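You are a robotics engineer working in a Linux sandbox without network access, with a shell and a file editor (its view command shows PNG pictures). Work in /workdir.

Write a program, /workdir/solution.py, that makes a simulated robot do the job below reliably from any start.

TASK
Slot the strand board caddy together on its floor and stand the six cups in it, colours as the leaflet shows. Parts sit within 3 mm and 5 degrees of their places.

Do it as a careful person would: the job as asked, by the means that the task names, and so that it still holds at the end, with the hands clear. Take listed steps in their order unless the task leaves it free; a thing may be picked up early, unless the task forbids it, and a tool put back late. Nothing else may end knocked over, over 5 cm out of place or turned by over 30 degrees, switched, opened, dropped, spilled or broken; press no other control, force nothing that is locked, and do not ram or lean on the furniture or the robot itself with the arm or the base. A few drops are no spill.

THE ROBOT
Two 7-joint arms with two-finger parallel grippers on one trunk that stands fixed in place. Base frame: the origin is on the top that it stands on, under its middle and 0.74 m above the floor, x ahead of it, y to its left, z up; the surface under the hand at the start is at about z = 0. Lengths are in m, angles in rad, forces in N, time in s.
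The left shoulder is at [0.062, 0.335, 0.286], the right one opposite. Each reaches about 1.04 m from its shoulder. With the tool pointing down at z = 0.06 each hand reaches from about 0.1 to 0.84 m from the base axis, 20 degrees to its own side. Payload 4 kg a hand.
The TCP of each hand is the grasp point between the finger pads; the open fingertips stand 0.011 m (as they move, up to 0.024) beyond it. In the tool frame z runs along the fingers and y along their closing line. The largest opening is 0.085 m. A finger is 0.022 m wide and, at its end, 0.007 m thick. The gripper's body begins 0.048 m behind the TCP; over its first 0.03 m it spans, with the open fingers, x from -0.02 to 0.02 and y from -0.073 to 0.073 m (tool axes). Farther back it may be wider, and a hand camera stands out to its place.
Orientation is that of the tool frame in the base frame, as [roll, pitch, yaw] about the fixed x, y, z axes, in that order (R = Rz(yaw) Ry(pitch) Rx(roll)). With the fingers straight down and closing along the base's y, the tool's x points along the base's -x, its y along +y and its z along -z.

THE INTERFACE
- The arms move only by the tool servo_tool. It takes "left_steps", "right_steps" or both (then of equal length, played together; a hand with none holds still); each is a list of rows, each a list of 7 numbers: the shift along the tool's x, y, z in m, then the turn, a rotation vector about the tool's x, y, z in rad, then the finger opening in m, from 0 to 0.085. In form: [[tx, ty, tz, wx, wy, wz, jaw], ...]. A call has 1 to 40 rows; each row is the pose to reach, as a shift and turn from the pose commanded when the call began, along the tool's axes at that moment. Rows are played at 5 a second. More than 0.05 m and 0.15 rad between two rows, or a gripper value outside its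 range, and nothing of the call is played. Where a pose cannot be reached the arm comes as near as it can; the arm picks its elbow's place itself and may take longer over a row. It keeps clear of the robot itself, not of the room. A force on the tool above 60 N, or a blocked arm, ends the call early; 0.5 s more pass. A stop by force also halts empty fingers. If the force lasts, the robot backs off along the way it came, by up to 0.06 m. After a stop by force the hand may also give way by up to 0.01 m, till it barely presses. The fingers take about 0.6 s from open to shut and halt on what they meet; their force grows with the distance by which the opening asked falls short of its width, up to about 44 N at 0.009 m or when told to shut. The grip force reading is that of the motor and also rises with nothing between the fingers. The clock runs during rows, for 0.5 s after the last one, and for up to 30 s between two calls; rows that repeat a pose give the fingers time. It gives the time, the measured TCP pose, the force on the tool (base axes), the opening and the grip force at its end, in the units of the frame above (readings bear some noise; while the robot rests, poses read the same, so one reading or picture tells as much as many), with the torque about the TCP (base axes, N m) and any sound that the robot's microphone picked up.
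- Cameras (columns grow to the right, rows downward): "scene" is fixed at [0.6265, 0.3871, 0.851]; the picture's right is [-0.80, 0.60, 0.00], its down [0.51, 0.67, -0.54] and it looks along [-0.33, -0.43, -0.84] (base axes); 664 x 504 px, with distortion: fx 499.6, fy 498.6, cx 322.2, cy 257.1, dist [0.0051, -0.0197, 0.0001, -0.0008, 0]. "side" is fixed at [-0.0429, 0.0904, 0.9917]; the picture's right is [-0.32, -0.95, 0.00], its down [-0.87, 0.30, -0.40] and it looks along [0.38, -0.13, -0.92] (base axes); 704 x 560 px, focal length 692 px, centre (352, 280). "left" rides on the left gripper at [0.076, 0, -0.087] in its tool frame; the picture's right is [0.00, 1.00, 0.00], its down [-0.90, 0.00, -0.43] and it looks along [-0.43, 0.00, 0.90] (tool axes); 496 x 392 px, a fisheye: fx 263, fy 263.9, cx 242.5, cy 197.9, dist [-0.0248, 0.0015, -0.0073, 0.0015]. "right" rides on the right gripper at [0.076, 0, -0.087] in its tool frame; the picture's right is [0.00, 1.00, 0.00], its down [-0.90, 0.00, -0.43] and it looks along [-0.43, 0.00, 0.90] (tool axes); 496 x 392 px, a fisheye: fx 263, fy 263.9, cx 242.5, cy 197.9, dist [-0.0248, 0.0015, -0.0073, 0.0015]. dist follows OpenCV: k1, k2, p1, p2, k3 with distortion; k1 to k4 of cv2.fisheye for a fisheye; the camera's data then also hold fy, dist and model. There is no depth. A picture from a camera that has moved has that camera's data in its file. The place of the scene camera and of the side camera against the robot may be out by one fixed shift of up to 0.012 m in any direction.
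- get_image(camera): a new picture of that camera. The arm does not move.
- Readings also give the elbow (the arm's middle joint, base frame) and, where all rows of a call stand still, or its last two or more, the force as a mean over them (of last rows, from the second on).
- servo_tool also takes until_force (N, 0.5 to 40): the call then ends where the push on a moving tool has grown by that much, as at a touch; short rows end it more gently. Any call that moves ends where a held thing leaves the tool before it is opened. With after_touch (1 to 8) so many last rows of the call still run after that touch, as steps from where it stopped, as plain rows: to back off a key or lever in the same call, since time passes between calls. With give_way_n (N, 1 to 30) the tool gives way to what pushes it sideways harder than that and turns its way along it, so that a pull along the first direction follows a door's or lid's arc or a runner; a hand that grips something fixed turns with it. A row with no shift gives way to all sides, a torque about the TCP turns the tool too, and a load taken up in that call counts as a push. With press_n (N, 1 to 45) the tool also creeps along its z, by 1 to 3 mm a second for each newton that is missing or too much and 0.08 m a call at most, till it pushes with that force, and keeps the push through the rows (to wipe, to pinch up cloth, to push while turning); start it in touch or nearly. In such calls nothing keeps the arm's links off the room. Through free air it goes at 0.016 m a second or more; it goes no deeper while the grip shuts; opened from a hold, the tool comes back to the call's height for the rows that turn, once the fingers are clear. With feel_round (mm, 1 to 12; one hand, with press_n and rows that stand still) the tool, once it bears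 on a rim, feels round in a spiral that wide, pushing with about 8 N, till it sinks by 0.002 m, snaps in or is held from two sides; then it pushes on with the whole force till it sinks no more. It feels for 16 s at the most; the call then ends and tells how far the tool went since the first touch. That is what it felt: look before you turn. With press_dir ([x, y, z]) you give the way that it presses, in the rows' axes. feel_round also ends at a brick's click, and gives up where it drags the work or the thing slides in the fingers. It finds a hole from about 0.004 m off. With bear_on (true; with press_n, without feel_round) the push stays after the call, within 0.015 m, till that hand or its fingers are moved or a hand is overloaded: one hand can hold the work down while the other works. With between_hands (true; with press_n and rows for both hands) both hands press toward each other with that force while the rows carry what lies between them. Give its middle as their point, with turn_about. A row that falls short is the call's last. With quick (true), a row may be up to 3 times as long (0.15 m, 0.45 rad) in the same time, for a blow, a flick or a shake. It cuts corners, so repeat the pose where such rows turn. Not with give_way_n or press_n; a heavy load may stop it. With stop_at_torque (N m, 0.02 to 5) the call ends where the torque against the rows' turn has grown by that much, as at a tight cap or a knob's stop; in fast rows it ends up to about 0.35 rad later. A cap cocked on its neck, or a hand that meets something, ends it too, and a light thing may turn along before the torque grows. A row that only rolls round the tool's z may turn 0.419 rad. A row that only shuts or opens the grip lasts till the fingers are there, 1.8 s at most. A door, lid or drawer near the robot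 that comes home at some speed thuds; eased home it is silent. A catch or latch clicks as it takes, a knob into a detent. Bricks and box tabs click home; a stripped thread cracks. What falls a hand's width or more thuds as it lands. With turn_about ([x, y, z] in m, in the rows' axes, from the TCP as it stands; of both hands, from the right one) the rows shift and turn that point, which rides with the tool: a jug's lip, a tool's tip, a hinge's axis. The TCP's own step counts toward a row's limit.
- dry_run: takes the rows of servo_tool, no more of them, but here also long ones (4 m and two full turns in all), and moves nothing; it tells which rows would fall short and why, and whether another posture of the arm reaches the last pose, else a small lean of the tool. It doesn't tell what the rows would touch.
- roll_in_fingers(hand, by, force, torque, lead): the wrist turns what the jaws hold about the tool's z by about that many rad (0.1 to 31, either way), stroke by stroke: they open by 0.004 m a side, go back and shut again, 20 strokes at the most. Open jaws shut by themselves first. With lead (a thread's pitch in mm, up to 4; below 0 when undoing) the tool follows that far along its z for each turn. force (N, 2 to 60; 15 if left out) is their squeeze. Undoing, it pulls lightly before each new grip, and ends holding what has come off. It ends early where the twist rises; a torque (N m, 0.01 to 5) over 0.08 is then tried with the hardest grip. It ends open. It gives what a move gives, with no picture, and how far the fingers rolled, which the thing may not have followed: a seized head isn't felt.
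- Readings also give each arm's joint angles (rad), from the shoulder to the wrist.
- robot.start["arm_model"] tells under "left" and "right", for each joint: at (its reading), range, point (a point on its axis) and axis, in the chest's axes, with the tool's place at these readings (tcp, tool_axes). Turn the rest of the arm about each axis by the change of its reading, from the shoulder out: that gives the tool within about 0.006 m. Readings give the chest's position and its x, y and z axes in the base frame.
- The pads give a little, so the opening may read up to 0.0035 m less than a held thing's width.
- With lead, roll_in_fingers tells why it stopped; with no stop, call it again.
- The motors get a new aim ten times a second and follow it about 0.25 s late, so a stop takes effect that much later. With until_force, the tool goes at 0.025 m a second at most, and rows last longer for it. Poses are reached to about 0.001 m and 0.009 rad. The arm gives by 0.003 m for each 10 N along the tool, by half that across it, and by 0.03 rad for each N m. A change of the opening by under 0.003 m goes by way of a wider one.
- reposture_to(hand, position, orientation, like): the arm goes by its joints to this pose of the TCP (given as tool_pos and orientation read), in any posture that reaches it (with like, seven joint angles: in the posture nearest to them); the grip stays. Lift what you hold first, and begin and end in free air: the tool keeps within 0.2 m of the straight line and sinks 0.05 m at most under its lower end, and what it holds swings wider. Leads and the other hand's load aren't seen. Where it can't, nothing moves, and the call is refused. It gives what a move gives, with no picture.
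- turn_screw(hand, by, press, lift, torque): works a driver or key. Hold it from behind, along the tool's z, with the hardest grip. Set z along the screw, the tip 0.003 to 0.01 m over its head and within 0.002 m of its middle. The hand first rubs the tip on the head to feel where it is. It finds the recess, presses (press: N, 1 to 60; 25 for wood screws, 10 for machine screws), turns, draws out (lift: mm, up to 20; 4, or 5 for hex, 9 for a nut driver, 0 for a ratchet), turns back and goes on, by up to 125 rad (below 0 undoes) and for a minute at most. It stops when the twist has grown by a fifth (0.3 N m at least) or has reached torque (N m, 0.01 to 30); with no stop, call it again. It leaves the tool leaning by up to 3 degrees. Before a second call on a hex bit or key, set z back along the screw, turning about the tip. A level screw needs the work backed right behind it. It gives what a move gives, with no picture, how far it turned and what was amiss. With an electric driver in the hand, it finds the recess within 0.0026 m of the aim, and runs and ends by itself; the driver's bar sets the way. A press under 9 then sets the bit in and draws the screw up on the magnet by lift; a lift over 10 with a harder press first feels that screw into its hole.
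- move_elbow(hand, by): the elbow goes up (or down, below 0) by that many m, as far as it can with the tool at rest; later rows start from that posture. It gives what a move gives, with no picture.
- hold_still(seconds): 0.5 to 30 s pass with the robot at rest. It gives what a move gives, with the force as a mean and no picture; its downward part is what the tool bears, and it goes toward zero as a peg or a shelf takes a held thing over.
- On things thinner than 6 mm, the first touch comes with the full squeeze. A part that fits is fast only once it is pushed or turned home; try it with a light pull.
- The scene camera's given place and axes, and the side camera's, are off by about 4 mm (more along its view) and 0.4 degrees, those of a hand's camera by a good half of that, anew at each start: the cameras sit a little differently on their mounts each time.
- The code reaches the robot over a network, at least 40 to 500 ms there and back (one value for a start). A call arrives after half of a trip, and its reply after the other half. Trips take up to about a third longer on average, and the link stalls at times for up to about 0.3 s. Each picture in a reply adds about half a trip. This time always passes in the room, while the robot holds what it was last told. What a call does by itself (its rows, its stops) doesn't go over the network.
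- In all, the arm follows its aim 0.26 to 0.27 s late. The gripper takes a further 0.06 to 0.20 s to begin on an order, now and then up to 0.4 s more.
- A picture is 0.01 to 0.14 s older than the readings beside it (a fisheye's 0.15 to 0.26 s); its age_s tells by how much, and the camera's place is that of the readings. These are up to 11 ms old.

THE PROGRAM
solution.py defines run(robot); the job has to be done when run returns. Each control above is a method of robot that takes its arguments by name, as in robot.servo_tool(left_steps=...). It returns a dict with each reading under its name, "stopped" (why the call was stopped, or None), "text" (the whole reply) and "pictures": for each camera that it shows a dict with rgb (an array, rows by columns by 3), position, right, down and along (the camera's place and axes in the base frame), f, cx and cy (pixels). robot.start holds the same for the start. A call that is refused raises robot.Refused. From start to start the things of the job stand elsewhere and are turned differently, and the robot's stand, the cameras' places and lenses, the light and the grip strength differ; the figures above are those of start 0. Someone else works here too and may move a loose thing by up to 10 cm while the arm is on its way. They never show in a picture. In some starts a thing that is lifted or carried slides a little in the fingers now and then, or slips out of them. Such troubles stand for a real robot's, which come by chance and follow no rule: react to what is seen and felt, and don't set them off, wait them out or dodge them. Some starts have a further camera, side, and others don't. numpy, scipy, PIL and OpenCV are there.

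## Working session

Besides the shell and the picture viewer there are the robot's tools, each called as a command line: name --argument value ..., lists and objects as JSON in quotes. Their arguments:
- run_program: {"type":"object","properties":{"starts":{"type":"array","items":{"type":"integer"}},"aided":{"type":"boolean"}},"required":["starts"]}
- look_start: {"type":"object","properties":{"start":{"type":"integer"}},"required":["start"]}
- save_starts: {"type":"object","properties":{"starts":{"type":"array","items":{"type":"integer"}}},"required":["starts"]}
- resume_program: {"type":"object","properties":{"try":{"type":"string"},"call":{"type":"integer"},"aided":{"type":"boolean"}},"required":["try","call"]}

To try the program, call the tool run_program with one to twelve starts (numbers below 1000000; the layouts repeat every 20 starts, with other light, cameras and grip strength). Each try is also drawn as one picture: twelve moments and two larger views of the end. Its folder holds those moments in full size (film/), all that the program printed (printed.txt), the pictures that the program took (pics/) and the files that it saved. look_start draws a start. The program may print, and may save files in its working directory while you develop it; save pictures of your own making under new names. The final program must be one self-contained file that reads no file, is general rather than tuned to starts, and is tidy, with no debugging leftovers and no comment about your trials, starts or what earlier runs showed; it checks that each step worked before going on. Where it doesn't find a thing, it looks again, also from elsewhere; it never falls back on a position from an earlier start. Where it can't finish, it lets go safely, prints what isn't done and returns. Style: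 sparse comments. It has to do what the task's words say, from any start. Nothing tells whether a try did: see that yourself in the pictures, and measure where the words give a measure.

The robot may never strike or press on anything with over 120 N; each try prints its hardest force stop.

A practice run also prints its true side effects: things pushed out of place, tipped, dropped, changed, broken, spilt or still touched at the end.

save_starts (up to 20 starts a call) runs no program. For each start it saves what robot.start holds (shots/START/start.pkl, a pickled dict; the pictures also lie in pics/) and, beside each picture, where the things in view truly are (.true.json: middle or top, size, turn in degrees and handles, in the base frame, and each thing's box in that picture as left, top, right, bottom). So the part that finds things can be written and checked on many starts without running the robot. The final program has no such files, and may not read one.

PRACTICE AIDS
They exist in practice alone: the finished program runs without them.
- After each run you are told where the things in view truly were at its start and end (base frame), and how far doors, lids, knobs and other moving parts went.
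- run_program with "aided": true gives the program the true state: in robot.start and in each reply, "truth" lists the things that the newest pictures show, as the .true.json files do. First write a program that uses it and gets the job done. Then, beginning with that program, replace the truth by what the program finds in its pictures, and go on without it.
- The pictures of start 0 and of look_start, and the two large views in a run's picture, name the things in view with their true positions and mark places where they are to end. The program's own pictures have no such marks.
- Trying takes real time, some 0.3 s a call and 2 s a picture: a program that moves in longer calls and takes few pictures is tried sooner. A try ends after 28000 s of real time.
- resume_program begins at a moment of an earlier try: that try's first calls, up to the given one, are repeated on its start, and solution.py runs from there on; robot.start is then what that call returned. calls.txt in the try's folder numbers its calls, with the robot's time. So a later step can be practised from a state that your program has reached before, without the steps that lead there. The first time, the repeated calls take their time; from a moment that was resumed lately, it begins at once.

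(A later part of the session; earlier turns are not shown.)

```bash
cd /workdir && head -100 runs/047_start334/log.txt | cut -c1-220
```

```text
survey 10 [] ('blue', 'yellow', 'red', 'red', 'yellow', 'blue') [0.79 0.83] 2
70 calibrate#4 floor [ -0.4   0.3   0.    0.    0.  -13.6] sd [0.08 0.04 0.   0.   0.   1.44] ag 0.98 1456
 mount [ 1.6 -0.4 -0.6 -6.2 -1.   2.2] sd [0.19 0.18 0.09 0.61 0.7  1.42] ag 0.98 1456
103 calibrate#8 floor [0.3 0.1 0.  0.  0.  7.5] sd [0.04 0.03 0.   0.   0.   1.02] ag 1.00 1599
 mount [-0.6 -0.3  5.1 -0.1  2.6 -2.2] sd [0.21 0.16 0.08 0.57 0.71 1.06] ag 1.00 1599
103 == left side board [   0.     0.    33.3 3141.6    0.     0. ] to [421.8 175.5  12.    0.    0.   63.1] w 0.009
114 look#9 rack [4.1 4.1 0.  0.  0.  4.5] sd [0.08 0.03 0.   0.   0.   0.55] ag 0.79 132
114 refind rack [    4.1     4.1     0.     -0.     -0.  -3137. ] 1.6517820869164284
126 look#10 rack [-0.3  0.1  0.   0.   0.  -8.4] sd [0.88 0.23 0.   0.   0.   4.19] ag 0.02 3
126 refind rack [  -81.3   -32.5     0.     -0.     -0.  -2307.1] 1.4238863325457032
132 == left side board [   0.     0.    33.3 3141.6    0.     0. ] to [421.8 175.5  12.    0.    0.   63.1] w 0.009
132 NOTE recover there is no way to the side board
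134 STOP stopped in row 5 (left hand): the held thing left the tool; the commanded pose is now the measured one op 37.8 [151.9 627.2 144.2]
134 NOTE withdraw left [  151.9   627.2   144.2 -1662.   2663.9   -10.4] [-1.95  0.39 -0.85  2.15  0.41  0.77  2.86]
137 STOP stopped in row 6 (left hand): the held thing left the tool; the commanded pose is now the measured one op 21.0 [151.2 626.2 167.6]
148 NOTE reposture left [ 0.26  0.11  0.13  1.38 -0.01  1.66  0.02] [ 0.32  0.11  0.2   1.39 -0.02  1.65  0.03]
148 == left side board [   0.     0.    33.3 3141.6    0.     0. ] to [421.8 175.5  12.    0.    0.   63.1] w 0.009
154 look#11 rack [   0.6    2.9    0.     0.     0.  -278.2] sd [0.09 0.04 0.   0.   0.   0.66] ag 0.70 125
154 refind rack [   0.6    2.9    0.     0.     0.  -278.2] 1.5851995958934033
160 look#12 rack [0.1 0.2 0.  0.  0.  0.7] sd [0.09 0.03 0.   0.   0.   0.6 ] ag 0.34 36
160 refind rack [0.1 0.2 0.  0.  0.  0.7] 1.585139066918961
166 down err [-0.4  1.   0.1  1.6 -2.   4. ] aim [ 0.  0. -0.] F [-0.5  0.1  0.3] M [0.04 0.01 0.02] op 22.5 
168 shut err [-0.3  1.  -0.1  1.6 -2.   4. ] aim [ 0.  0. -0.] F [ 0.4 -1.4 -0.7] M [0.03 0.02 0.06] op 8.6 
168 look#13 side board [ 0.   0.2 -0.   0.   0.   0.9] sd [0.29 0.12 0.   0.   0.   1.75] ag 0.84 53
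172 lifted err [-0.5  0.1  1.4  1.6 -2.   4. ] aim [0. 0. 0.] F [ 0.6 -0.4  0.3] M [-0.01  0.02  0.01] op 8.6 
   SLID [ 0.  32.6  0. ] match 0.42
179 look#14 floor [-0.5 -0.1  0.   0.   0.  -0.6] sd [0.08 0.07 0.   0.   0.   0.88] ag 1.00 226
183    peck at [-0.4  0.8  1.4] h 11.7 [-0.2  0.1  0.8]
186    rub h 11.3 [1.1 0.4 5.5] [0.  0.4 0.4] [ 0.04 -0.04  0.01]
190    rub h 11.0 [-1.9  1.4 -5.5] [-0.5 -1.6  2.3] [-0.11  0.04 -0.01]
193    rub h 11.0 [-1.5  2.  -5.5] [0.8 0.  2.7] [0.04 0.02 0.  ]
197    rub h 11.2 [ -2.   -0.1 -10.5] [0.7 1.9 2.6] [ 0.12  0.04 -0.01]
197 look#15 floor [-0.4  0.2  0.   0.   0.  -3. ] sd [0.08 0.07 0.   0.   0.   0.88] ag 1.00 227
199 look#16 floor [-0.3 -0.2  0.   0.   0.  -0.4] sd [0.08 0.06 0.   0.   0.   0.86] ag 1.00 229
204    peck at [ 0.8 -0.3  0.9] h 11.0 [-0.1 -0.2  0.1]
207    rub h 10.0 [ 1.4 -0.3  2.9] [-2.9  1.9  3.7] [0.09 0.06 0.07]
211    rub h 1.3 [ 3.   0.2 -6.1] [ 0.1 -0.9 -0.5] [ 0.   -0.01  0.04]
211 look#17 floor [ 2.1  0.6  0.   0.   0.  -0. ] sd [0.08 0.06 0.   0.   0.   0.86] ag 1.00 223
213    home h 0.5 [0.  0.  0.6] [ 0.    0.02 -0.02]
218 look#18 floor [ 0.   0.4  0.   0.   0.  -2.4] sd [0.09 0.06 0.   0.   0.   0.78] ag 1.00 247
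218 look#19 floor [-0.  -0.   0.   0.   0.   0.8] sd [0.09 0.07 0.   0.   0.   0.91] ag 1.00 247
 side board [ 0.5  0.1 -0.1 -2.  -1.5 -1. ] sd [ 0.27  0.4   1.35  8.37 17.96  3.92] ag 1.00 28
218    seat side board [ 0.4  0.2 -0.1] at [422.7 176.6  28.4] off 0.5 turn 0.2 ag 1.00 like 1.00 1.00
218 == left side board [   2.1    0.    34.8 3130.3   -0.  -266.7] to [415.1 302.1  12.    0.    0.   57.4] w 0.009
223 look#20 rack [ 0.2 -0.1  0.   0.   0.   0.7] sd [0.11 0.03 0.   0.   0.   0.56] ag 0.80 94
223 refind rack [ 0.2 -0.1  0.   0.   0.   0.7] 1.319799498746867
230 look#21 rack [ 0.2 -0.2  0.   0.   0.  -0.2] sd [0.09 0.03 0.   0.   0.   0.6 ] ag 0.89 74
230 refind rack [ 0.2 -0.2  0.   0.   0.  -0.2] 1.4321378761305614
236 down err [-0.7 -0.1 -1.3 -0.7  1.  -1.5] aim [-0.  0. -0.] F [ 0.  -0.6 -0.2] M [ 0.01 -0.02  0.02] op 22.5 
238 shut err [-0.8 -0.1 -1.4 -0.3  1.   0.5] aim [-0.  0. -0.] F [-0.1 -0.1 -0.3] M [0. 0. 0.] op 8.8 
238 look#22 side board [ 0.   0.3  0.   0.   0.  -0.3] sd [0.41 0.12 0.   0.   0.   1.63] ag 0.87 48
241 lifted err [-0.6  0.6 -1.  -0.7  1.  -1.5] aim [-0.  0.  0.] F [ 0.1  0.3 -0.1] M [ 0.   -0.01 -0.  ] op 8.8 
   SLID [ 2.9 17.5  0. ] match 0.59
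246 look#23 floor [ 0.9  0.2  0.   0.   0.  -0.9] sd [0.12 0.06 0.   0.   0.   1.01] ag 0.98 88
252    peck at [ 0.8 -0.  -2.5] h 9.8 [-0.8  0.  -0.5]
255    rub h 6.4 [-0.8 -0.1 -9.7] [ 0.4  0.9 -0.1] [ 0.13 -0.15  0.09]
255 look#24 floor [-0.  -0.5  0.   0.   0.  -0.3] sd [0.14 0.08 0.   0.   0.   1.24] ag 0.97 71
258    home h -0.8 [ 0.  -0.9  0. ] [0.02 0.06 0.04]
263 look#25 floor [-0.1 -0.4  0.   0.   0.  -4.5] sd [0.1  0.06 0.   0.   0.   0.93] ag 0.96 111
263 look#26 floor [ 0.1  0.   0.   0.   0.  -1.2] sd [0.11 0.06 0.   0.   0.   0.94] ag 0.97 113
 side board [-0.1 -0.3  0.6  5.3 -2.3  2.5] sd [ 0.95  0.38  1.21  8.2  13.9   3.79] ag 1.00 34
263    seat side board [-0.1 -0.4  0.6] at [416.2 301.2  29.1] off 0.8 turn 0.4 ag 1.00 like 1.00 1.00
263 == left cross board [   0.     0.    44.3 3141.6    0.     0. ] to [ 513.9  243.4   12.     0.     0.  1621.3] w 0.009
268 look#27 rack [-1.4 -0.1  0.   0.   0.  -0.2] sd [0.13 0.04 0.   0.   0.   0.75] ag 0.95 147
268 refind rack [-1.4 -0.1  0.   0.   0.  -0.2] 1.451711917114518
273 look#28 rack [-0.1 -0.1  0.   0.   0.   1. ] sd [0.15 0.04 0.   0.   0.   0.8 ] ag 1.00 115
273 refind rack [-0.1 -0.1  0.   0.   0.   1. ] 1.5513921432735993
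279 down err [ 0.5 -0.6  0.2 -1.6 -0.   2.3] aim [ 0.  0. -0.] F [ 0.6 -0.1 -0.2] M [-0.02 -0.02 -0.03] op 22.0 
281 shut err [ 0.6 -0.5 -0.  -1.6 -0.   2.3] aim [ 0.  0. -0.] F [-0.3  1.2 -0.7] M [0.03 0.03 0.  ] op 8.9 
281 look#29 cross board [ 1.6  0.4  0.   0.  -0.  -0.2] sd [0.3  0.08 0.   0.   0.   1.47] ag 0.98 51
284 lifted err [ 0.9 -0.5 -0.  -1.6 -0.   2.3] aim [0. 0. 0.] F [0.4 0.  0. ] M [-0.   -0.    0.01] op 8.9 
290 NOTE dropped cross board slot 1 side 1 tilt 0.06 h 57 off -1
291 NOTE recover the cross board slipped out of the left hand
   keep#30 fallen
   keep#31 fallen
   keep#32 fallen
   keep#33 fallen
   keep#34 fallen
   keep#35 fallen
318 look#36 rack [ 0.1  2.9  0.   0.   0.  -3.3] sd [0.1  0.08 0.   0.   0.   1.14] ag 0.63 166
318 refind rack [ 0.1  2.9  0.   0.   0.  -3.3] 1.1748713948389273
318    guess 1402 ag 0.91 660 share 0.43 [  327.7   673.3    20.9   739.3  -676.3 -1363.1] [ -0.2  -0.1  -0.7 -15.7  -2.2   3.5]
318    guess 701 ag 0.20 82 share 0.18 [ 123.4  618.2   29.7 1383.6  404.6 1005.2] [ -4.    2.8   0.1 136.8  37.8  -3.5]
318    guess 652 ag 0.91 659 share 0.43 [  327.7   673.3    20.9   738.7  -675.7 -1363.3] [ -0.1  -0.9   1.2 168.   19.4   1.7]
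318    guess 504 ag 0.26 157 share 0.23 [  340.3   674.2     5.    620.4  -583.  -1399.5] [ -0.2   7.7  -6.4 278.9   8.2   3.9]
318 NOTE found cross board 1.34 [310. 672.  34.] [-0.79 -0.07  0.61] spot [322. 673.  30.]
318 == left cross board [  74.8   24.9   17.1 1497.4 1497.4 -992.7] to [460.   15.6 304.4 785.4   0.    0. ] w 0.0135
318 == right cross board [   0.     0.    44.3 3141.6    0.     0. ] to [ 325.2  233.9   12.     0.     0.  1621.3] w 0.009
342 look#39 cross board [-0.   0.9  0.4 -2.4  2.  11. ] sd [ 0.11  0.46  0.11 13.98  1.24  4.44] ag 0.95 310
350 down err [-0.2 -0.9 -0.1  2.  -3.4 -1.7] aim [ 0.  0. -0.] F [-0.1 -0.3 -0.8] M [-0.02 -0.01  0.01] op 16.4 
352 shut err [-0.2 -0.9 -0.4  1.  -3.4 -1.7] aim [ 0.  0. -0.] F [ 0.1 -0.4 -0.5] M [-0.02 -0.    0.01] op 13.6 
355 lifted err [11.   1.6 -3.5  1.  -1.4 -1.7] aim [11.6  1.2 -3. ] F [-0.1  0.2  0.5] M [-0.03 -0.03  0.01] op 13.6 
375 look#42 cross board [ -0.4  -1.3  -1.6   4.6  -5.  -18.8] sd [0.31 0.11 0.43 3.05 8.73 1.68] ag 0.96 204
375 NOTE pivoted 0.0 [-0.1  0.   3.  15.5  4.6 11.9]
382 down err [-0.   0.4  0.   0.9 -3.9  1.1] aim [0. 0. 0.] F [ 0.6 -0.3 -0.6] M [ 0.01  0.01 -0.01] op 21.2 
384 shut err [-0.   0.4  0.1 -4.2 -1.1 -3.1] aim [0. 0. 0.] F [ 0.1 -0.6  0.1] M [ 0.06 -0.02 -0.08] op 9.3 
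389 look#43 cross board [-0.   0.2  0.   0.   0.   0.1] sd [1.   0.09 0.   0.   0.   1.9 ] ag 0.85 34
390 lifted err [ 0.7 54.  52.6 -6.1  1.  -1. ] aim [ 0.6 53.5 52.5] F [-0.5  0.7  0.6] M [-0.02  0.02  0.02] op 9.3 
404 look#44 floor [-0.3 -0.9  0.   0.   0.  -4.6] sd [0.1  0.06 0.   0.   0.   0.77] ag 0.99 166
414    peck at [-0.7  0.3 -1.6] h 16.5 [-0.6  0.4 -0.2]
```

```bash
cd /workdir && wc -l src/*.py && cat x11.py && cat build.sh
```

```text
   320 src/a_geom.py
   219 src/b_vision.py
    48 src/b_z_grain.py
   228 src/c_find.py
   168 src/c_z_fallen.py
   245 src/d_motion.py
   175 src/e_driver.py
   203 src/f_watch.py
   373 src/g_plan.py
   487 src/h_job.py
  2466 total

_run11=run
def run(robot):
    """dev only: drop boards above the rack, tilted towards a neighbour; boards only"""
    seed=int(abs(robot.start['left_force'][0])*10+robot.start['pictures']['scene']['rgb'].sum())%100000
    rng=np.random.default_rng(seed); left=[5]
    put=Job.put; pick=Job.pick; was={}
    def picked(self,move):
        was['rack']=move.body.parent is self.rack; was['pose']=move.body.pose
        was['slot']=round(move.body.local[1,3]/RACK_PITCH)+3
        return pick(self,move)
    def dropping(self,move):
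        arm,body=move.arm,move.body
        taken={round(b.local[1,3]/RACK_PITCH)+3 for b in self.things if b.parent is self.rack}
        sides=[s for s in (-1,1) if was['slot']+s in taken]
        if was['rack'] and left[0] and sides and rng.random()<(0.9 if body.kind=='cross' else 0.3):
            left[0]-=1; s=rng.choice(sides); tilt=rng.uniform(0.05,0.3); h=rng.uniform(0.035,0.06); off=rng.uniform(-0.004,0.004)
            R=self.rack.pose; slot=R@rack_slot(was['slot'],body.kind)
            goal=slot@shift(0,off,h)@frame(turn=(-s*tilt,0,0))@inv(slot)@was['pose']@inv(body.local)
            self.play(arm,straight(arm.aim,goal,0.01,0.05),rest=2)
            rows=[[0.0]*6+[0.022]]*5+[[0.0]*7]*5
            self.note(self.robot.servo_tool(**{arm.name+'_steps':rows}))
            LOG('say','NOTE dropped',str(body),'slot %d side %d tilt %.2f h %.0f off %.0f'%(was['slot'],s,tilt,h*1000,off*1000))
            self.note(self.robot.servo_tool(**{arm.name+'_steps':[[0.0]*7]*3}))
            self.check_holds(arm,[arm.aim])
        put(self,move)
    Job.put=dropping; Job.pick=picked
    lay=Job.lay_out
    def lay_out(self): lay(self); self.stages=self.stages[:3]
    Job.lay_out=lay_out; Job.make_room=lambda self:None
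    _run11(robot)
#!/bin/bash
cd /workdir; cat src/*.py > solution.py; for f in "$@"; do cat $f >> solution.py; done
```

```bash
cd /workdir && ls runs/047_start334 | head -20; ls runs/047_start334/pics | head -40; sed -n 14,40p runs/047_start334/calls.txt | cut -c1-260
```

```text
calls.txt
film
film.png
fit001.jpg
fit002.jpg
fit003.jpg
fit004.jpg
fit005.jpg
fit006.jpg
fit007.jpg
fit008.jpg
fit009.jpg
fit010.jpg
fit011.jpg
fit012.jpg
fit013.jpg
fit014.jpg
fit015.jpg
fit016.jpg
fit017.jpg
000_left.json
000_left.png
000_right.json
000_right.png
000_scene.json
000_scene.png
000_side.json
000_side.png
011_left.json
011_left.png
013_left.json
013_left.png
016_right.json
016_right.png
018_right.json
018_right.png
019_scene.json
019_scene.png
020_side.json
020_side.png
026_right.json
026_right.png
029_right.json
029_right.png
031_right.json
031_right.png
034_right.json
034_right.png
042_left.json
042_left.png
045_left.json
045_left.png
047_left.json
047_left.png
050_left.json
050_left.png
055_left.json
055_left.png
059_left.json
059_left.png
14 37.6 s get_image
15 37.9 s get_image
16 38.2 s get_image
17 44.1 s servo_tool
18 48.0 s servo_tool
19 54.0 s servo_tool
20 54.3 s get_image
21 60.1 s servo_tool
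22 60.4 s get_image
23 64.8 s servo_tool
24 65.1 s get_image
25 69.8 s servo_tool
26 70.0 s get_image
27 74.6 s servo_tool
28 75.7 s move_elbow
29 79.6 s servo_tool
30 83.6 s servo_tool
31 88.2 s servo_tool
32 88.4 s get_image
33 93.1 s servo_tool
34 93.3 s get_image
35 97.8 s servo_tool
36 98.0 s get_image
37 102.7 s servo_tool
38 102.9 s get_image
39 105.3 s move_elbow
40 110.9 s servo_tool
```

```bash
cd /workdir && cat src/h_job.py
```

```text
# ---------------------------------------------------------------- handling

def steps(start, goal, step):
    n = int(np.ceil(apart(start, goal)[0] / step))
    return [blend(start, goal)(f) for f in np.linspace(0, 1, n + 1)[1:]]


class Handler(Planner):
    """Takes things and puts them in place."""
    chance = np.random.default_rng(1)

    def come_near(self, move):
        """Bring the open hand to just short of its grip; False if the thing is not as the plan expects."""
        arm, body, jaw = move.arm, move.body, move.grip.jaw
        if not self.travel(arm, move.short_of_grip(LIFT), jaw):
            raise Trouble(f'there is no way to the {body}')
        if not (self.look_at_stray(move) if body.astray else self.look(arm, body.parent or body, ROUGH)):
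            return False
        stopped = self.play(arm, straight(arm.aim, move.short_of_grip(0.04), 0.015), rest=3)
        if stopped or not (body.astray or self.look(arm, body.parent or body)):
            self.rise(arm, 0.04)
            return False
        self.trim(arm, 0.7)
        return True

    def look_at_stray(self, move):
        arm, body, jaw = move.arm, move.body, move.grip.jaw
        if self.look_round(arm, body, move.short_of_grip(LIFT), jaw):
            clear = self.room(arm, body).hand_clear(arm, move.short_of_grip(0), jaw, -0.003)
            return clear and self.travel(arm, move.short_of_grip(LIFT), jaw)
        if body.parent is None:
            self.find_fallen(arm, body, [body.middle])
        return False

    def pick(self, move):
        """Take the thing, also from the other hand; False if that did not work."""
        arm, body, grip, giver = move.arm, move.body, move.grip, self.other(move.arm)
        if not self.come_near(move):
            return False
        bend, pick = move.short_of_grip(0.036), move.short_of_grip(0)
        back = unit(bend[:3, 3] - pick[:3, 3])
        self.play(arm, steps(arm.aim, bend, 0.004) + steps(bend, pick, 0.004), rest=1, until_force=7)
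        LOG('down', arm, pick, None)
        if there := (arm.pose - pick)[:3, 3] @ back < 0.004:
            self.set_jaw(arm, 0.0)
        LOG('shut', arm, pick, None)
        if not (there and max(grip.width - 0.004, 0.6 * grip.width) < arm.opening < grip.width + 0.003):
            self.mishaps.append((arm, body, grip))
            self.set_jaw(arm, grip.jaw)
            self.rise(arm, LIFT, back)
            return False
        way = [] if giver.held else self.lift_off(move, self.room(arm, body), arm.aim)
        spot = shift(*body.middle[:2])
        self.origins[body] = [] if body.parent else [Place(None, spot, lie=inv(spot) @ body.pose)]
        off = twist(inv(arm.pose) @ body.pose @ grip.pose) * (1, 0, 1, 0, 1, 0)
        body.parent, body.local = arm, frame(off[:3], off[3:]) @ inv(grip.pose)
        arm.held, arm.grip, arm.grain = body, grip, None
        if giver.held:
            giver.held = None
            self.set_jaw(giver, giver.grip.jaw)
            self.rise(giver, 0.07, -giver.aim[:3, 2])
        if body.kind != 'cup' and grip in GRIPS[body.kind]:
            self.mark_held(arm)
        self.play(arm, way, rest=2)
        LOG('lifted', arm, raised(pick, LIFT), None)
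        return True

    def mark_held(self, arm):
        view, body = self.view(arm.name), arm.held
        fit = Fit([view], [body], self.things, {body: (0.001, 0.0004, 0, 0, 0, 0.003)}, FINE)
        LOG('look', arm, view, fit)
        if fit.agreement()[0] < 0.7:
            fit.undo()
        arm.grain = Grain(view, body)

    @staticmethod
    def height(move):
        return move.body.pose[2, 3] - move.place.pose(0)[2, 3]

    @staticmethod
    def goal(move, height, offset=(0, 0, 0)):
        return move.place.pose(move.turn, flat(*offset, height)) @ inv(move.body.local)

    def rub(self, move, size):
        """Slide the board about on the rim under a light push, so that it drops in where it fits."""
        arm = move.arm
        for phase in self.chance.uniform(0, 2 * np.pi, (4, 3)):
            offsets = size * np.sin(phase + np.outer(range(14), (0.4, 0.95, 0.6))) * (0.0016, 0.0012, 0.009)
            way = [self.goal(move, self.height(move), offset) for offset in offsets]
            self.play(arm, way, press_n=2.5, press_dir=(-arm.aim[2, :3]).tolist())
            arm.aim = raised(arm.aim, arm.pose[2, 3] - arm.aim[2, 3])
            LOG('say', '   rub h %.1f' % (1000 * self.height(move)), np.round(twist(inv(move.place.pose(move.turn)) @ move.body.pose)[[0, 1, 5]] * 1000, 1), np.round(arm.force, 1), np.round(arm.moment, 2))
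            if self.height(move) < move.place.rim - 0.003:
                return

    def enter(self, move):
        """Bring the board's joints in, never pushing hard enough to turn it in the fingers."""
        arm, body, place = move.arm, move.body, move.place
        for size in (1, 1.4, 1, 1.8, 1, 1.4, 2):
            held = body.local
            self.play(arm, steps(arm.aim, self.goal(move, place.entry + 0.004), 0.004), rest=2, until_force=7)
            self.trim(arm, 0.5)
            start = self.goal(move, self.height(move))
            self.play(arm, [start] + steps(start, self.goal(move, place.rim - 0.005), 0.0012), rest=1, until_force=3.5)
            LOG('say', '   peck at', np.round(twist(inv(place.pose(move.turn)) @ body.pose)[[0, 1, 5]] * 1000, 1), 'h %.1f' % (1000 * self.height(move)), np.round(arm.force, 1))
            if self.height(move) > place.rim - 0.003:
                self.rub(move, size)
            self.glance(arm, place.parent)
            if self.height(move) < place.rim - 0.003 and apart(held, body.local)[1] < 0.015 and self.push_home(move):
                return True
            self.draw_out(move, 0.008)
            if not self.look(arm, place.parent):
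                break
        return False

    def draw_out(self, move, clearance):
        arm = move.arm
        self.trim(arm)
        lift = max(0.004, move.place.entry + clearance - self.height(move))
        self.play(arm, steps(arm.aim, raised(arm.aim, lift), 0.003), rest=2)

    def push_home(self, move):
        arm, held = move.arm, move.body.local
        for force in (6, 10, 14):
            self.play(arm, steps(arm.aim, raised(arm.aim, -self.height(move) - 0.004), 0.002), rest=1, until_force=force)
            LOG('say', '   home h %.1f' % (1000 * self.height(move)), np.round(arm.force, 1), np.round(arm.moment, 2))
            if self.height(move) > 0.002:
                self.glance(arm, move.place.parent)
            if self.height(move) <= 0.002:
                return True
            if apart(held, move.body.local)[1] > 0.025:
                break
            self.trim(arm)
            wiggle = 0.001 * np.array([(1, 0, -1), (0, 1, -1), (-1, 0, -1), (0, -1, -1), (0, 0, -1)])
            self.play(arm, [arm.aim @ frame(step) for step in wiggle], rest=1)
        return False

    def lower(self, move):
        """Lower a cup into its cell, or a thing onto the table."""
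        arm, place = move.arm, move.place
        for x, y in ((0, 0), (0, 0), (0.003, 0), (-0.003, 0), (0, 0.003), (0, -0.003)):
            top = self.goal(move, place.entry + 0.004, (x, y, 0))
            bottom = self.goal(move, -0.003, (x, y, 0))
            bottom[2, 3] = max(bottom[2, 3], move.poses()[3][2, 3] - 0.002)
            self.play(arm, steps(arm.aim, top, 0.004) + steps(top, bottom, 0.003), rest=1, until_force=5)
            LOG('say', '   cup h %.1f' % (1000 * self.height(move)), np.round(arm.force, 1))
            if place.parent is None:
                return True
            if self.height(move) < 0.022:
                self.centre(move)
                return True
            self.play(arm, steps(arm.aim, raised(arm.aim, 0.015), 0.005), rest=2)
            self.glance(arm, place.parent)
        return False

    def centre(self, move):
        """Bring a cup to the very middle of its cell."""
        arm = move.arm
        self.glance(arm, move.place.parent)
        for _ in range(3):
            goal = self.goal(move, max(self.height(move), 0.001))
            LOG('say', '   centre', mm(inv(goal) @ arm.pose), np.round(arm.force, 1))
            if np.linalg.norm((move.body.pose - move.place.pose(0))[:2, 3]) < 0.0006:
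                return
            self.trim(arm)
            self.play(arm, [goal], rest=2, until_force=4)

    def let_go(self, move):
        arm, body, place = move.arm, move.body, move.place
        body.put(place.pose(move.turn), place.parent)
        body.astray, arm.held = place.parent is None and (body.kind != 'cup' or place.lie[2, 2] < 0.9), None
        self.set_jaw(arm, move.grip.jaw)
        self.rise(arm, 0.06)

    def put(self, move):
        arm, body, place = move.arm, move.body, move.place
        for _ in range(4):
            if not self.travel(arm, place.hover(move.turn) @ inv(body.local)):
                raise Trouble(f'there is no way to the place of the {body}')
            if place.parent is None or self.look(arm, place.parent, ROUGH):
                break
        else:
            raise Trouble(f'the place of the {body} is not to be seen')
        if not (self.lower(move) if body.kind == 'cup' or place.parent is None else self.enter(move)):
            self.draw_out(move, 0.03)
            raise Trouble(f'the {body} does not go in')
        if place.parent is self.floor and self.floor_shift is not None:
            self.slide_floor(move)
        self.let_go(move)

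    def slide_floor(self, move):
        """Draw the floor along by the board that stands in it."""
        arm, start, way, self.floor_shift = move.arm, move.arm.pose, self.floor_shift, None
        self.trim(arm)
        self.play(arm, steps(arm.aim, raised(way @ arm.aim, 0.002), 0.003), rest=2, until_force=10)
        self.floor.local = shift(*(arm.pose - start)[:2, 3]) @ self.floor.local
        LOG('say', 'NOTE slid', mm(inv(start) @ arm.pose), np.round(arm.force, 1))
        self.glance(arm, self.floor)
        self.push_home(move)

    def set_down(self, arm):
        """Put what the hand holds on the table, or else back in the rack or where it lay."""
        body, room = arm.held, self.room(arm)
        rolls = sorted(np.arange(4) * np.pi / 2, key=lambda roll: (lying(body.kind, roll) @ inv(body.local))[2, 2])
        places = self.table_places(body, 0 if arm.grip in GRIPS[body.kind] else rolls[0])
        places += (self.stations(body) if arm.grain else []) + self.origins[body]
        load = apply(body.local, body.shape.skin)
        for place, turn in itertools.product(places, body.turns):
            move = Move(arm, body, arm.grip, place, turn)
            hover, put = move.poses()[2:]
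            way = np.isfinite(move.cost((2, 3))) and room.route(arm, arm.joints, arm.aim, hover, arm.opening, load)
            if way and room.trace(arm, way[1], straight(hover, put), arm.grip.jaw, 0.001) is not None:
                return self.put(move)
        raise Trouble(f'there is no room to set the {body} down')

    def carry_out(self, moves):
        """Make one move, or two with a hand-over between them; False if the thing was not taken."""
        first, last = moves[0], moves[-1]
        for move in moves: LOG('say', '==', move.arm.name, str(move.body), mm(move.grip.pose), 'to', mm(move.place.pose(move.turn)), 'w', move.grip.width)
        self.take_arm(first.arm)
        if not self.pick(first):
            return False
        if last is not first:
            if not self.travel(first.arm, first.poses()[3]):
                raise Trouble(f'there is no way to hand the {first.body} over')
            self.unpark(last.arm)
            if not self.pick(last):
                self.travel(first.arm, first.place.pose(0) @ inv(first.body.local))
                if not self.pick(last):
                    raise Trouble(f'the {last.arm.name} hand cannot take the {first.body} over')
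            self.take_arm(last.arm)
        self.put(last)
        if not last.body.astray:
            self.look(last.arm, last.place.parent or last.body)
        return True

    def nudge(self, body):
        """Push a thing that no hand can take a little way and find it anew; False if that cannot be done."""
        if sum(thing is body for thing, _ in self.nudges) >= 4 or not (push := self.plan_push(body)):
            return False
        arm, start, end = push
        way = unit((end - start)[:3, 3])
        self.nudges.append((body, way))
        self.take_arm(arm)
        if self.travel(arm, raised(start, LIFT), SHUT):
            self.play(arm, straight(arm.aim, raised(start, 0.036), 0.015), rest=3)
            self.trim(arm, 0.7)
            if not self.play(arm, steps(arm.aim, start, 0.004), rest=1, until_force=4):
                self.play(arm, steps(start, end, 0.003), rest=1, until_force=4)
                LOG('say', 'NOTE nudge', way.round(2), np.round(1000 * (arm.pose - start)[:3, 3]), arm.force)
                self.rise(arm, 0.005, -way)
            self.rise(arm, LIFT)
        self.find_fallen(arm, body, [body.middle])
        return True

    def recover(self, trouble):
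        """Free the hands after a mishap, and find what has fallen."""
        LOG('say', 'NOTE recover', trouble)
        if not isinstance(trouble, Lost):
            arm = next((arm for arm in self.arms if arm.held), self.active)
            try:
                self.rise(arm, 0.03)
                if arm.held:
                    self.take_arm(arm)
                    self.set_down(arm)
                self.withdraw(arm)
                return
            except Lost as lost:
                trouble = lost
        arm = trouble.arm
        body, arm.held = arm.held, None
        self.things.remove(body)
        self.rise(arm, 0.07)
        self.find_fallen(arm, body, trouble.spots)


# ---------------------------------------------------------------- the job

ALLOWED, ASIDE = np.array([0.003, np.radians(5)]), 0.005
CUP_PLAY, BOARD_PLAY = (0.002, 0.002, 0.0005, 0.01, 0.01, 0.05), (0.001, 0.0005, 0.003, 0.01, 0.02, 0.005)


class Job(Handler):
    def __init__(self, robot):
        super().__init__(robot)
        self.stages, self.placed = [], {}

    @property
    def done(self):
        return {part: place for part, place in self.placed.items() if part.parent is self.floor}

    def lay_out(self):
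        """The leaflet's steps: kind, colour and places."""
        floor, crosswise = self.floor, [flat(x * PITCH, 0, np.pi / 2) for x in (-1.5, -0.5, 0.5, 1.5)]
        self.stages = [('side', 'wood', [Place(floor, shift(0, y, 0), TAB) for y in (-PITCH, PITCH)]),
                      ('cross', 'wood', [Place(floor, T, WALL, WALL / 2) for T in crosswise]),
                      ('handle', 'wood', [Place(floor, np.eye(4), WALL, WALL / 2)])]
        for column, (row, side) in itertools.product((1, 0, 2), enumerate((1, -1))):
            place = Place(floor, shift((column - 1) * PITCH, side * PITCH / 2, 0), WALL, aside=side * ASIDE)
            self.stages.append(('cup', self.found.pattern[3 * row + column], [place]))

    def cells_in_reach(self, way):
        """Whether, with the floor shifted so, a hand could bring a cup into each cell with room to spare."""
        floor = Body('floor', way @ self.floor.pose)
        parts = [Body(kind, place.local, floor) for kind, _, places in self.stages for place in places]
        scene = [b for b in self.things if b.kind in ('foot', 'rack', 'leaflet')] + [floor]
        for i, cup in list(enumerate(parts))[-6:]:
            place = Place(floor, cup.local, WALL, aside=ASIDE * np.sign(cup.local[1, 3]))
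            for arm in self.arms:
                links = [(a, b, radius + 0.007) for a, b, radius in self.other(arm).capsules(self.other(arm).park_joints)]
                if self.way_in(arm, cup, GRIPS['cup'], [place], Room(scene + parts[:i], links, self.walls, True)):
                    break
            else:
                return False
        return True

    def make_room(self):
        """If the floor lies too near the robot, choose a small shift for it over bare table."""
        if self.cells_in_reach(np.eye(4)):
            return
        room = Room([b for b in self.things if b is not self.floor], [], self.walls)
        for angle in (0, 0.6, -0.6, 1.2, -1.2, 1.8, -1.8, np.pi):
            way = shift(0.038 * np.cos(angle), 0.038 * np.sin(angle))
            points = apply(way @ self.floor.pose, self.floor.shape.skin) + (0, 0, 0.012)
            clear = min(room.gap(points, 0.02), *(self.found.bare_round(*p[:2]) for p in points)) > 0.01
            if clear and self.cells_in_reach(way):
                self.floor_shift = way
                return

    def transfer(self, bodies, places):
        """Bring one of the things to one of the places; gives the move, or None if none is possible."""
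        trouble = Trouble(f'the {bodies[0]} cannot be brought to its place')
        for _ in range(10):
            retrievals = (self.plan_retrieval(body, places) for body in bodies if body.astray)
            moves = next(filter(None, retrievals), None) or [self.plan([b for b in bodies if not b.astray], places)]
            if moves[0] is None:
                return None
            try:
                if self.carry_out(moves) and moves[-1].place in places:
                    return moves[-1]
            except Trouble as mishap:
                trouble = mishap
                self.mishaps += [(move.arm, move.body, move.grip) for move in moves]
                self.recover(mishap)
        raise trouble

    def fill(self, kind, colour, places):
        for _ in range(16):
            free = [place for place in places if place not in self.done.values()]
            if not free:
                return
            bodies = [b for b in self.things if (b.kind, b.colour) == (kind, colour) and b not in self.done]
            if not bodies:
                raise Trouble(f'a {name_of(kind, colour)} is missing')
            if move := self.transfer(bodies, free):
                self.placed[move.body] = move.place
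                self.measure(move.arm, [self.latest], [move.body])
                self.touch_up(move.body, 0.6 if kind == 'cup' else 0.9)
            elif not self.make_way(bodies, free):
                break
        raise Trouble(f'no arm can bring the {bodies[0]} to its place')

    def misfit(self, part):
        """How far a part sits from its place, as a share of what is allowed."""
        return np.max(part.off(self.placed[part].pose(0)) / ALLOWED)

    def touch_up(self, part, limit):
        for _ in range(2):
            if part in self.done and self.misfit(part) > limit and (move := self.transfer([part], [self.placed[part]])):
                self.measure(move.arm, [self.latest], [part])

    def measure(self, arm, views, parts):
        """See how parts sit in the caddy, and look for those that are not there."""
        plays = {part: CUP_PLAY if part.kind == 'cup' else BOARD_PLAY for part in parts}
        fit = Fit(views, self.family(self.floor), self.things, {self.floor: PLANAR, **plays}, FINE)
        if sunk := [part for part in parts if part.local[2, 3] < -0.0007]:
            fit.undo()
            for part in sunk:  # It can be no lower than flat on the floor.
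                part.local = flat(*part.local[:2, 3], heading(part.local))
                plays[part] = np.multiply(plays[part], (1, 1, 0, 0, 0, 1))
            fit = Fit(views, self.family(self.floor), self.things, {self.floor: PLANAR, **plays}, FINE)
        LOG('look', arm, views, fit)
        for part in parts:
            share, sight = likeness(views, [part], self.things)
            LOG('say', '   seat', str(part), np.round(1000 * (part.middle - apply(self.placed[part].pose(0), part.shape.middle)), 1), 'at', np.round(1000 * part.middle, 1), 'off %.1f turn %.1f' % tuple(part.off(self.placed[part].pose(0)) * (1000, 57.3)), 'ag %.2f like %.2f %.2f' % (fit.agreement(part)[0], share, sight))
            if sight > 0.15 and (share < 0.5 or fit.agreement(part)[0] < 0.3):
                self.find_fallen(arm, part, [part.middle])
                part.astray = self.misfit(part) > 2.5
                part.put(part.pose, None if part.astray else self.floor)
            elif part.kind != 'cup' and len(views) == 1 and self.misfit(part) < 0.9:
                part.local = fit.origin[part]

    def make_way(self, bodies, places):
        """Change how things stand, since none of these can be brought to its place; False if there is no means."""
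        standing = [body for body in bodies if not body.astray]
        if bodies[0].kind in ('side', 'cross') and self.shift_handle(bodies) or standing and self.relay(standing, places):
            return True
        return any(self.nudge(body) for body in bodies if body.astray)

    def shift_handle(self, boards):
        """The tall handle board keeps the hand off its neighbours in the rack."""
        def distance(pose):
            return min(apart(pose, board.pose)[0] for board in boards)
        handle = self.found.boards[-1]
        slots = [slot for slot in self.stations(handle) if distance(slot.pose(0)) > distance(handle.pose) + 0.02]
        return distance(handle.pose) < 0.1 and any(self.transfer([handle], [slot]) for slot in slots)

    def relay(self, bodies, places):
        """Stand one of the things where it can be taken on from."""
        body = bodies[0]
        for station in self.stations(body):
            was = body.parent, body.local
            body.put(station.pose(0), station.parent)
            onward = self.plan([body], places)
            body.parent, body.local = was
            if onward and self.transfer(bodies, [station]):
                return True
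        return False

    def inspect(self):
        """Look the caddy over from three sides."""
        arm = self.handy_arm(self.floor.middle, self.active, 0.1)
        self.take_arm(arm)
        goals = [self.over(arm, self.floor.middle, 0.2, yaw) @ shift(0.03) for yaw in (1.9, 0, -1.9)]
        views = [self.view(arm.name) for goal in goals if self.travel(arm, goal, 0.085)]
        if not (views and self.locate(views[0], self.floor)):
            raise Trouble('the caddy cannot be looked over')
        self.measure(arm, views, list(self.done))

    def assemble(self):
        self.survey()
        self.lay_out()
        self.make_room()
        boards, cups = self.stages[:3], self.stages[3:]
        for stage in boards:
            self.fill(*stage)
        self.inspect()
        if len(self.undone()) > len(cups):
            raise Trouble('the boards do not sit as they should')
        for _ in range(3):
            for stage in cups:
                try:
                    self.fill(*stage)
                except Trouble as trouble:
                    if any(arm.held for arm in self.arms):
                        raise
                    print(f'Going on, though {trouble}.')
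                    LOG('trouble', trouble)
            self.inspect()
            for part in self.done:
                if part.kind == 'cup':
                    self.touch_up(part, 0.75)
            if not self.undone():
                return

    def stand_back(self):
        """Let go of what is held, where it cannot fall far, and take the hands away."""
        for arm in sorted(self.arms, key=lambda a: a.pose[2, 3]):
            if arm.held:
                with contextlib.suppress(Trouble, self.robot.Refused):
                    self.set_down(arm)
            if arm.held:
                arm.held = None
                self.play(arm, steps(arm.aim, raised(arm.aim, -arm.aim[2, 3]), 0.004), until_force=5)
                self.set_jaw(arm, arm.grip.jaw)
            self.rise(arm, max(0.0, 0.28 - arm.aim[2, 3]))

    def undone(self):
        good = [place for part, place in self.done.items() if self.misfit(part) <= 1]
        names = [name_of(kind, colour) for kind, colour, places in self.stages for place in places if place not in good]
        return names if self.stages else ['all parts']


def run(robot):
    job = Job(robot)
    JOB[0] = job  # LOG
    try:
        job.assemble()
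    except Exception as trouble:
        print(f'Stopped: {trouble}.')
        LOG('trouble', trouble)
    with contextlib.suppress(Trouble, robot.Refused):
        job.stand_back()
    undone = ', '.join(job.undone())
    print(f'Not in place: {undone}.' if undone else 'The caddy is together and the six cups stand in it.')
```

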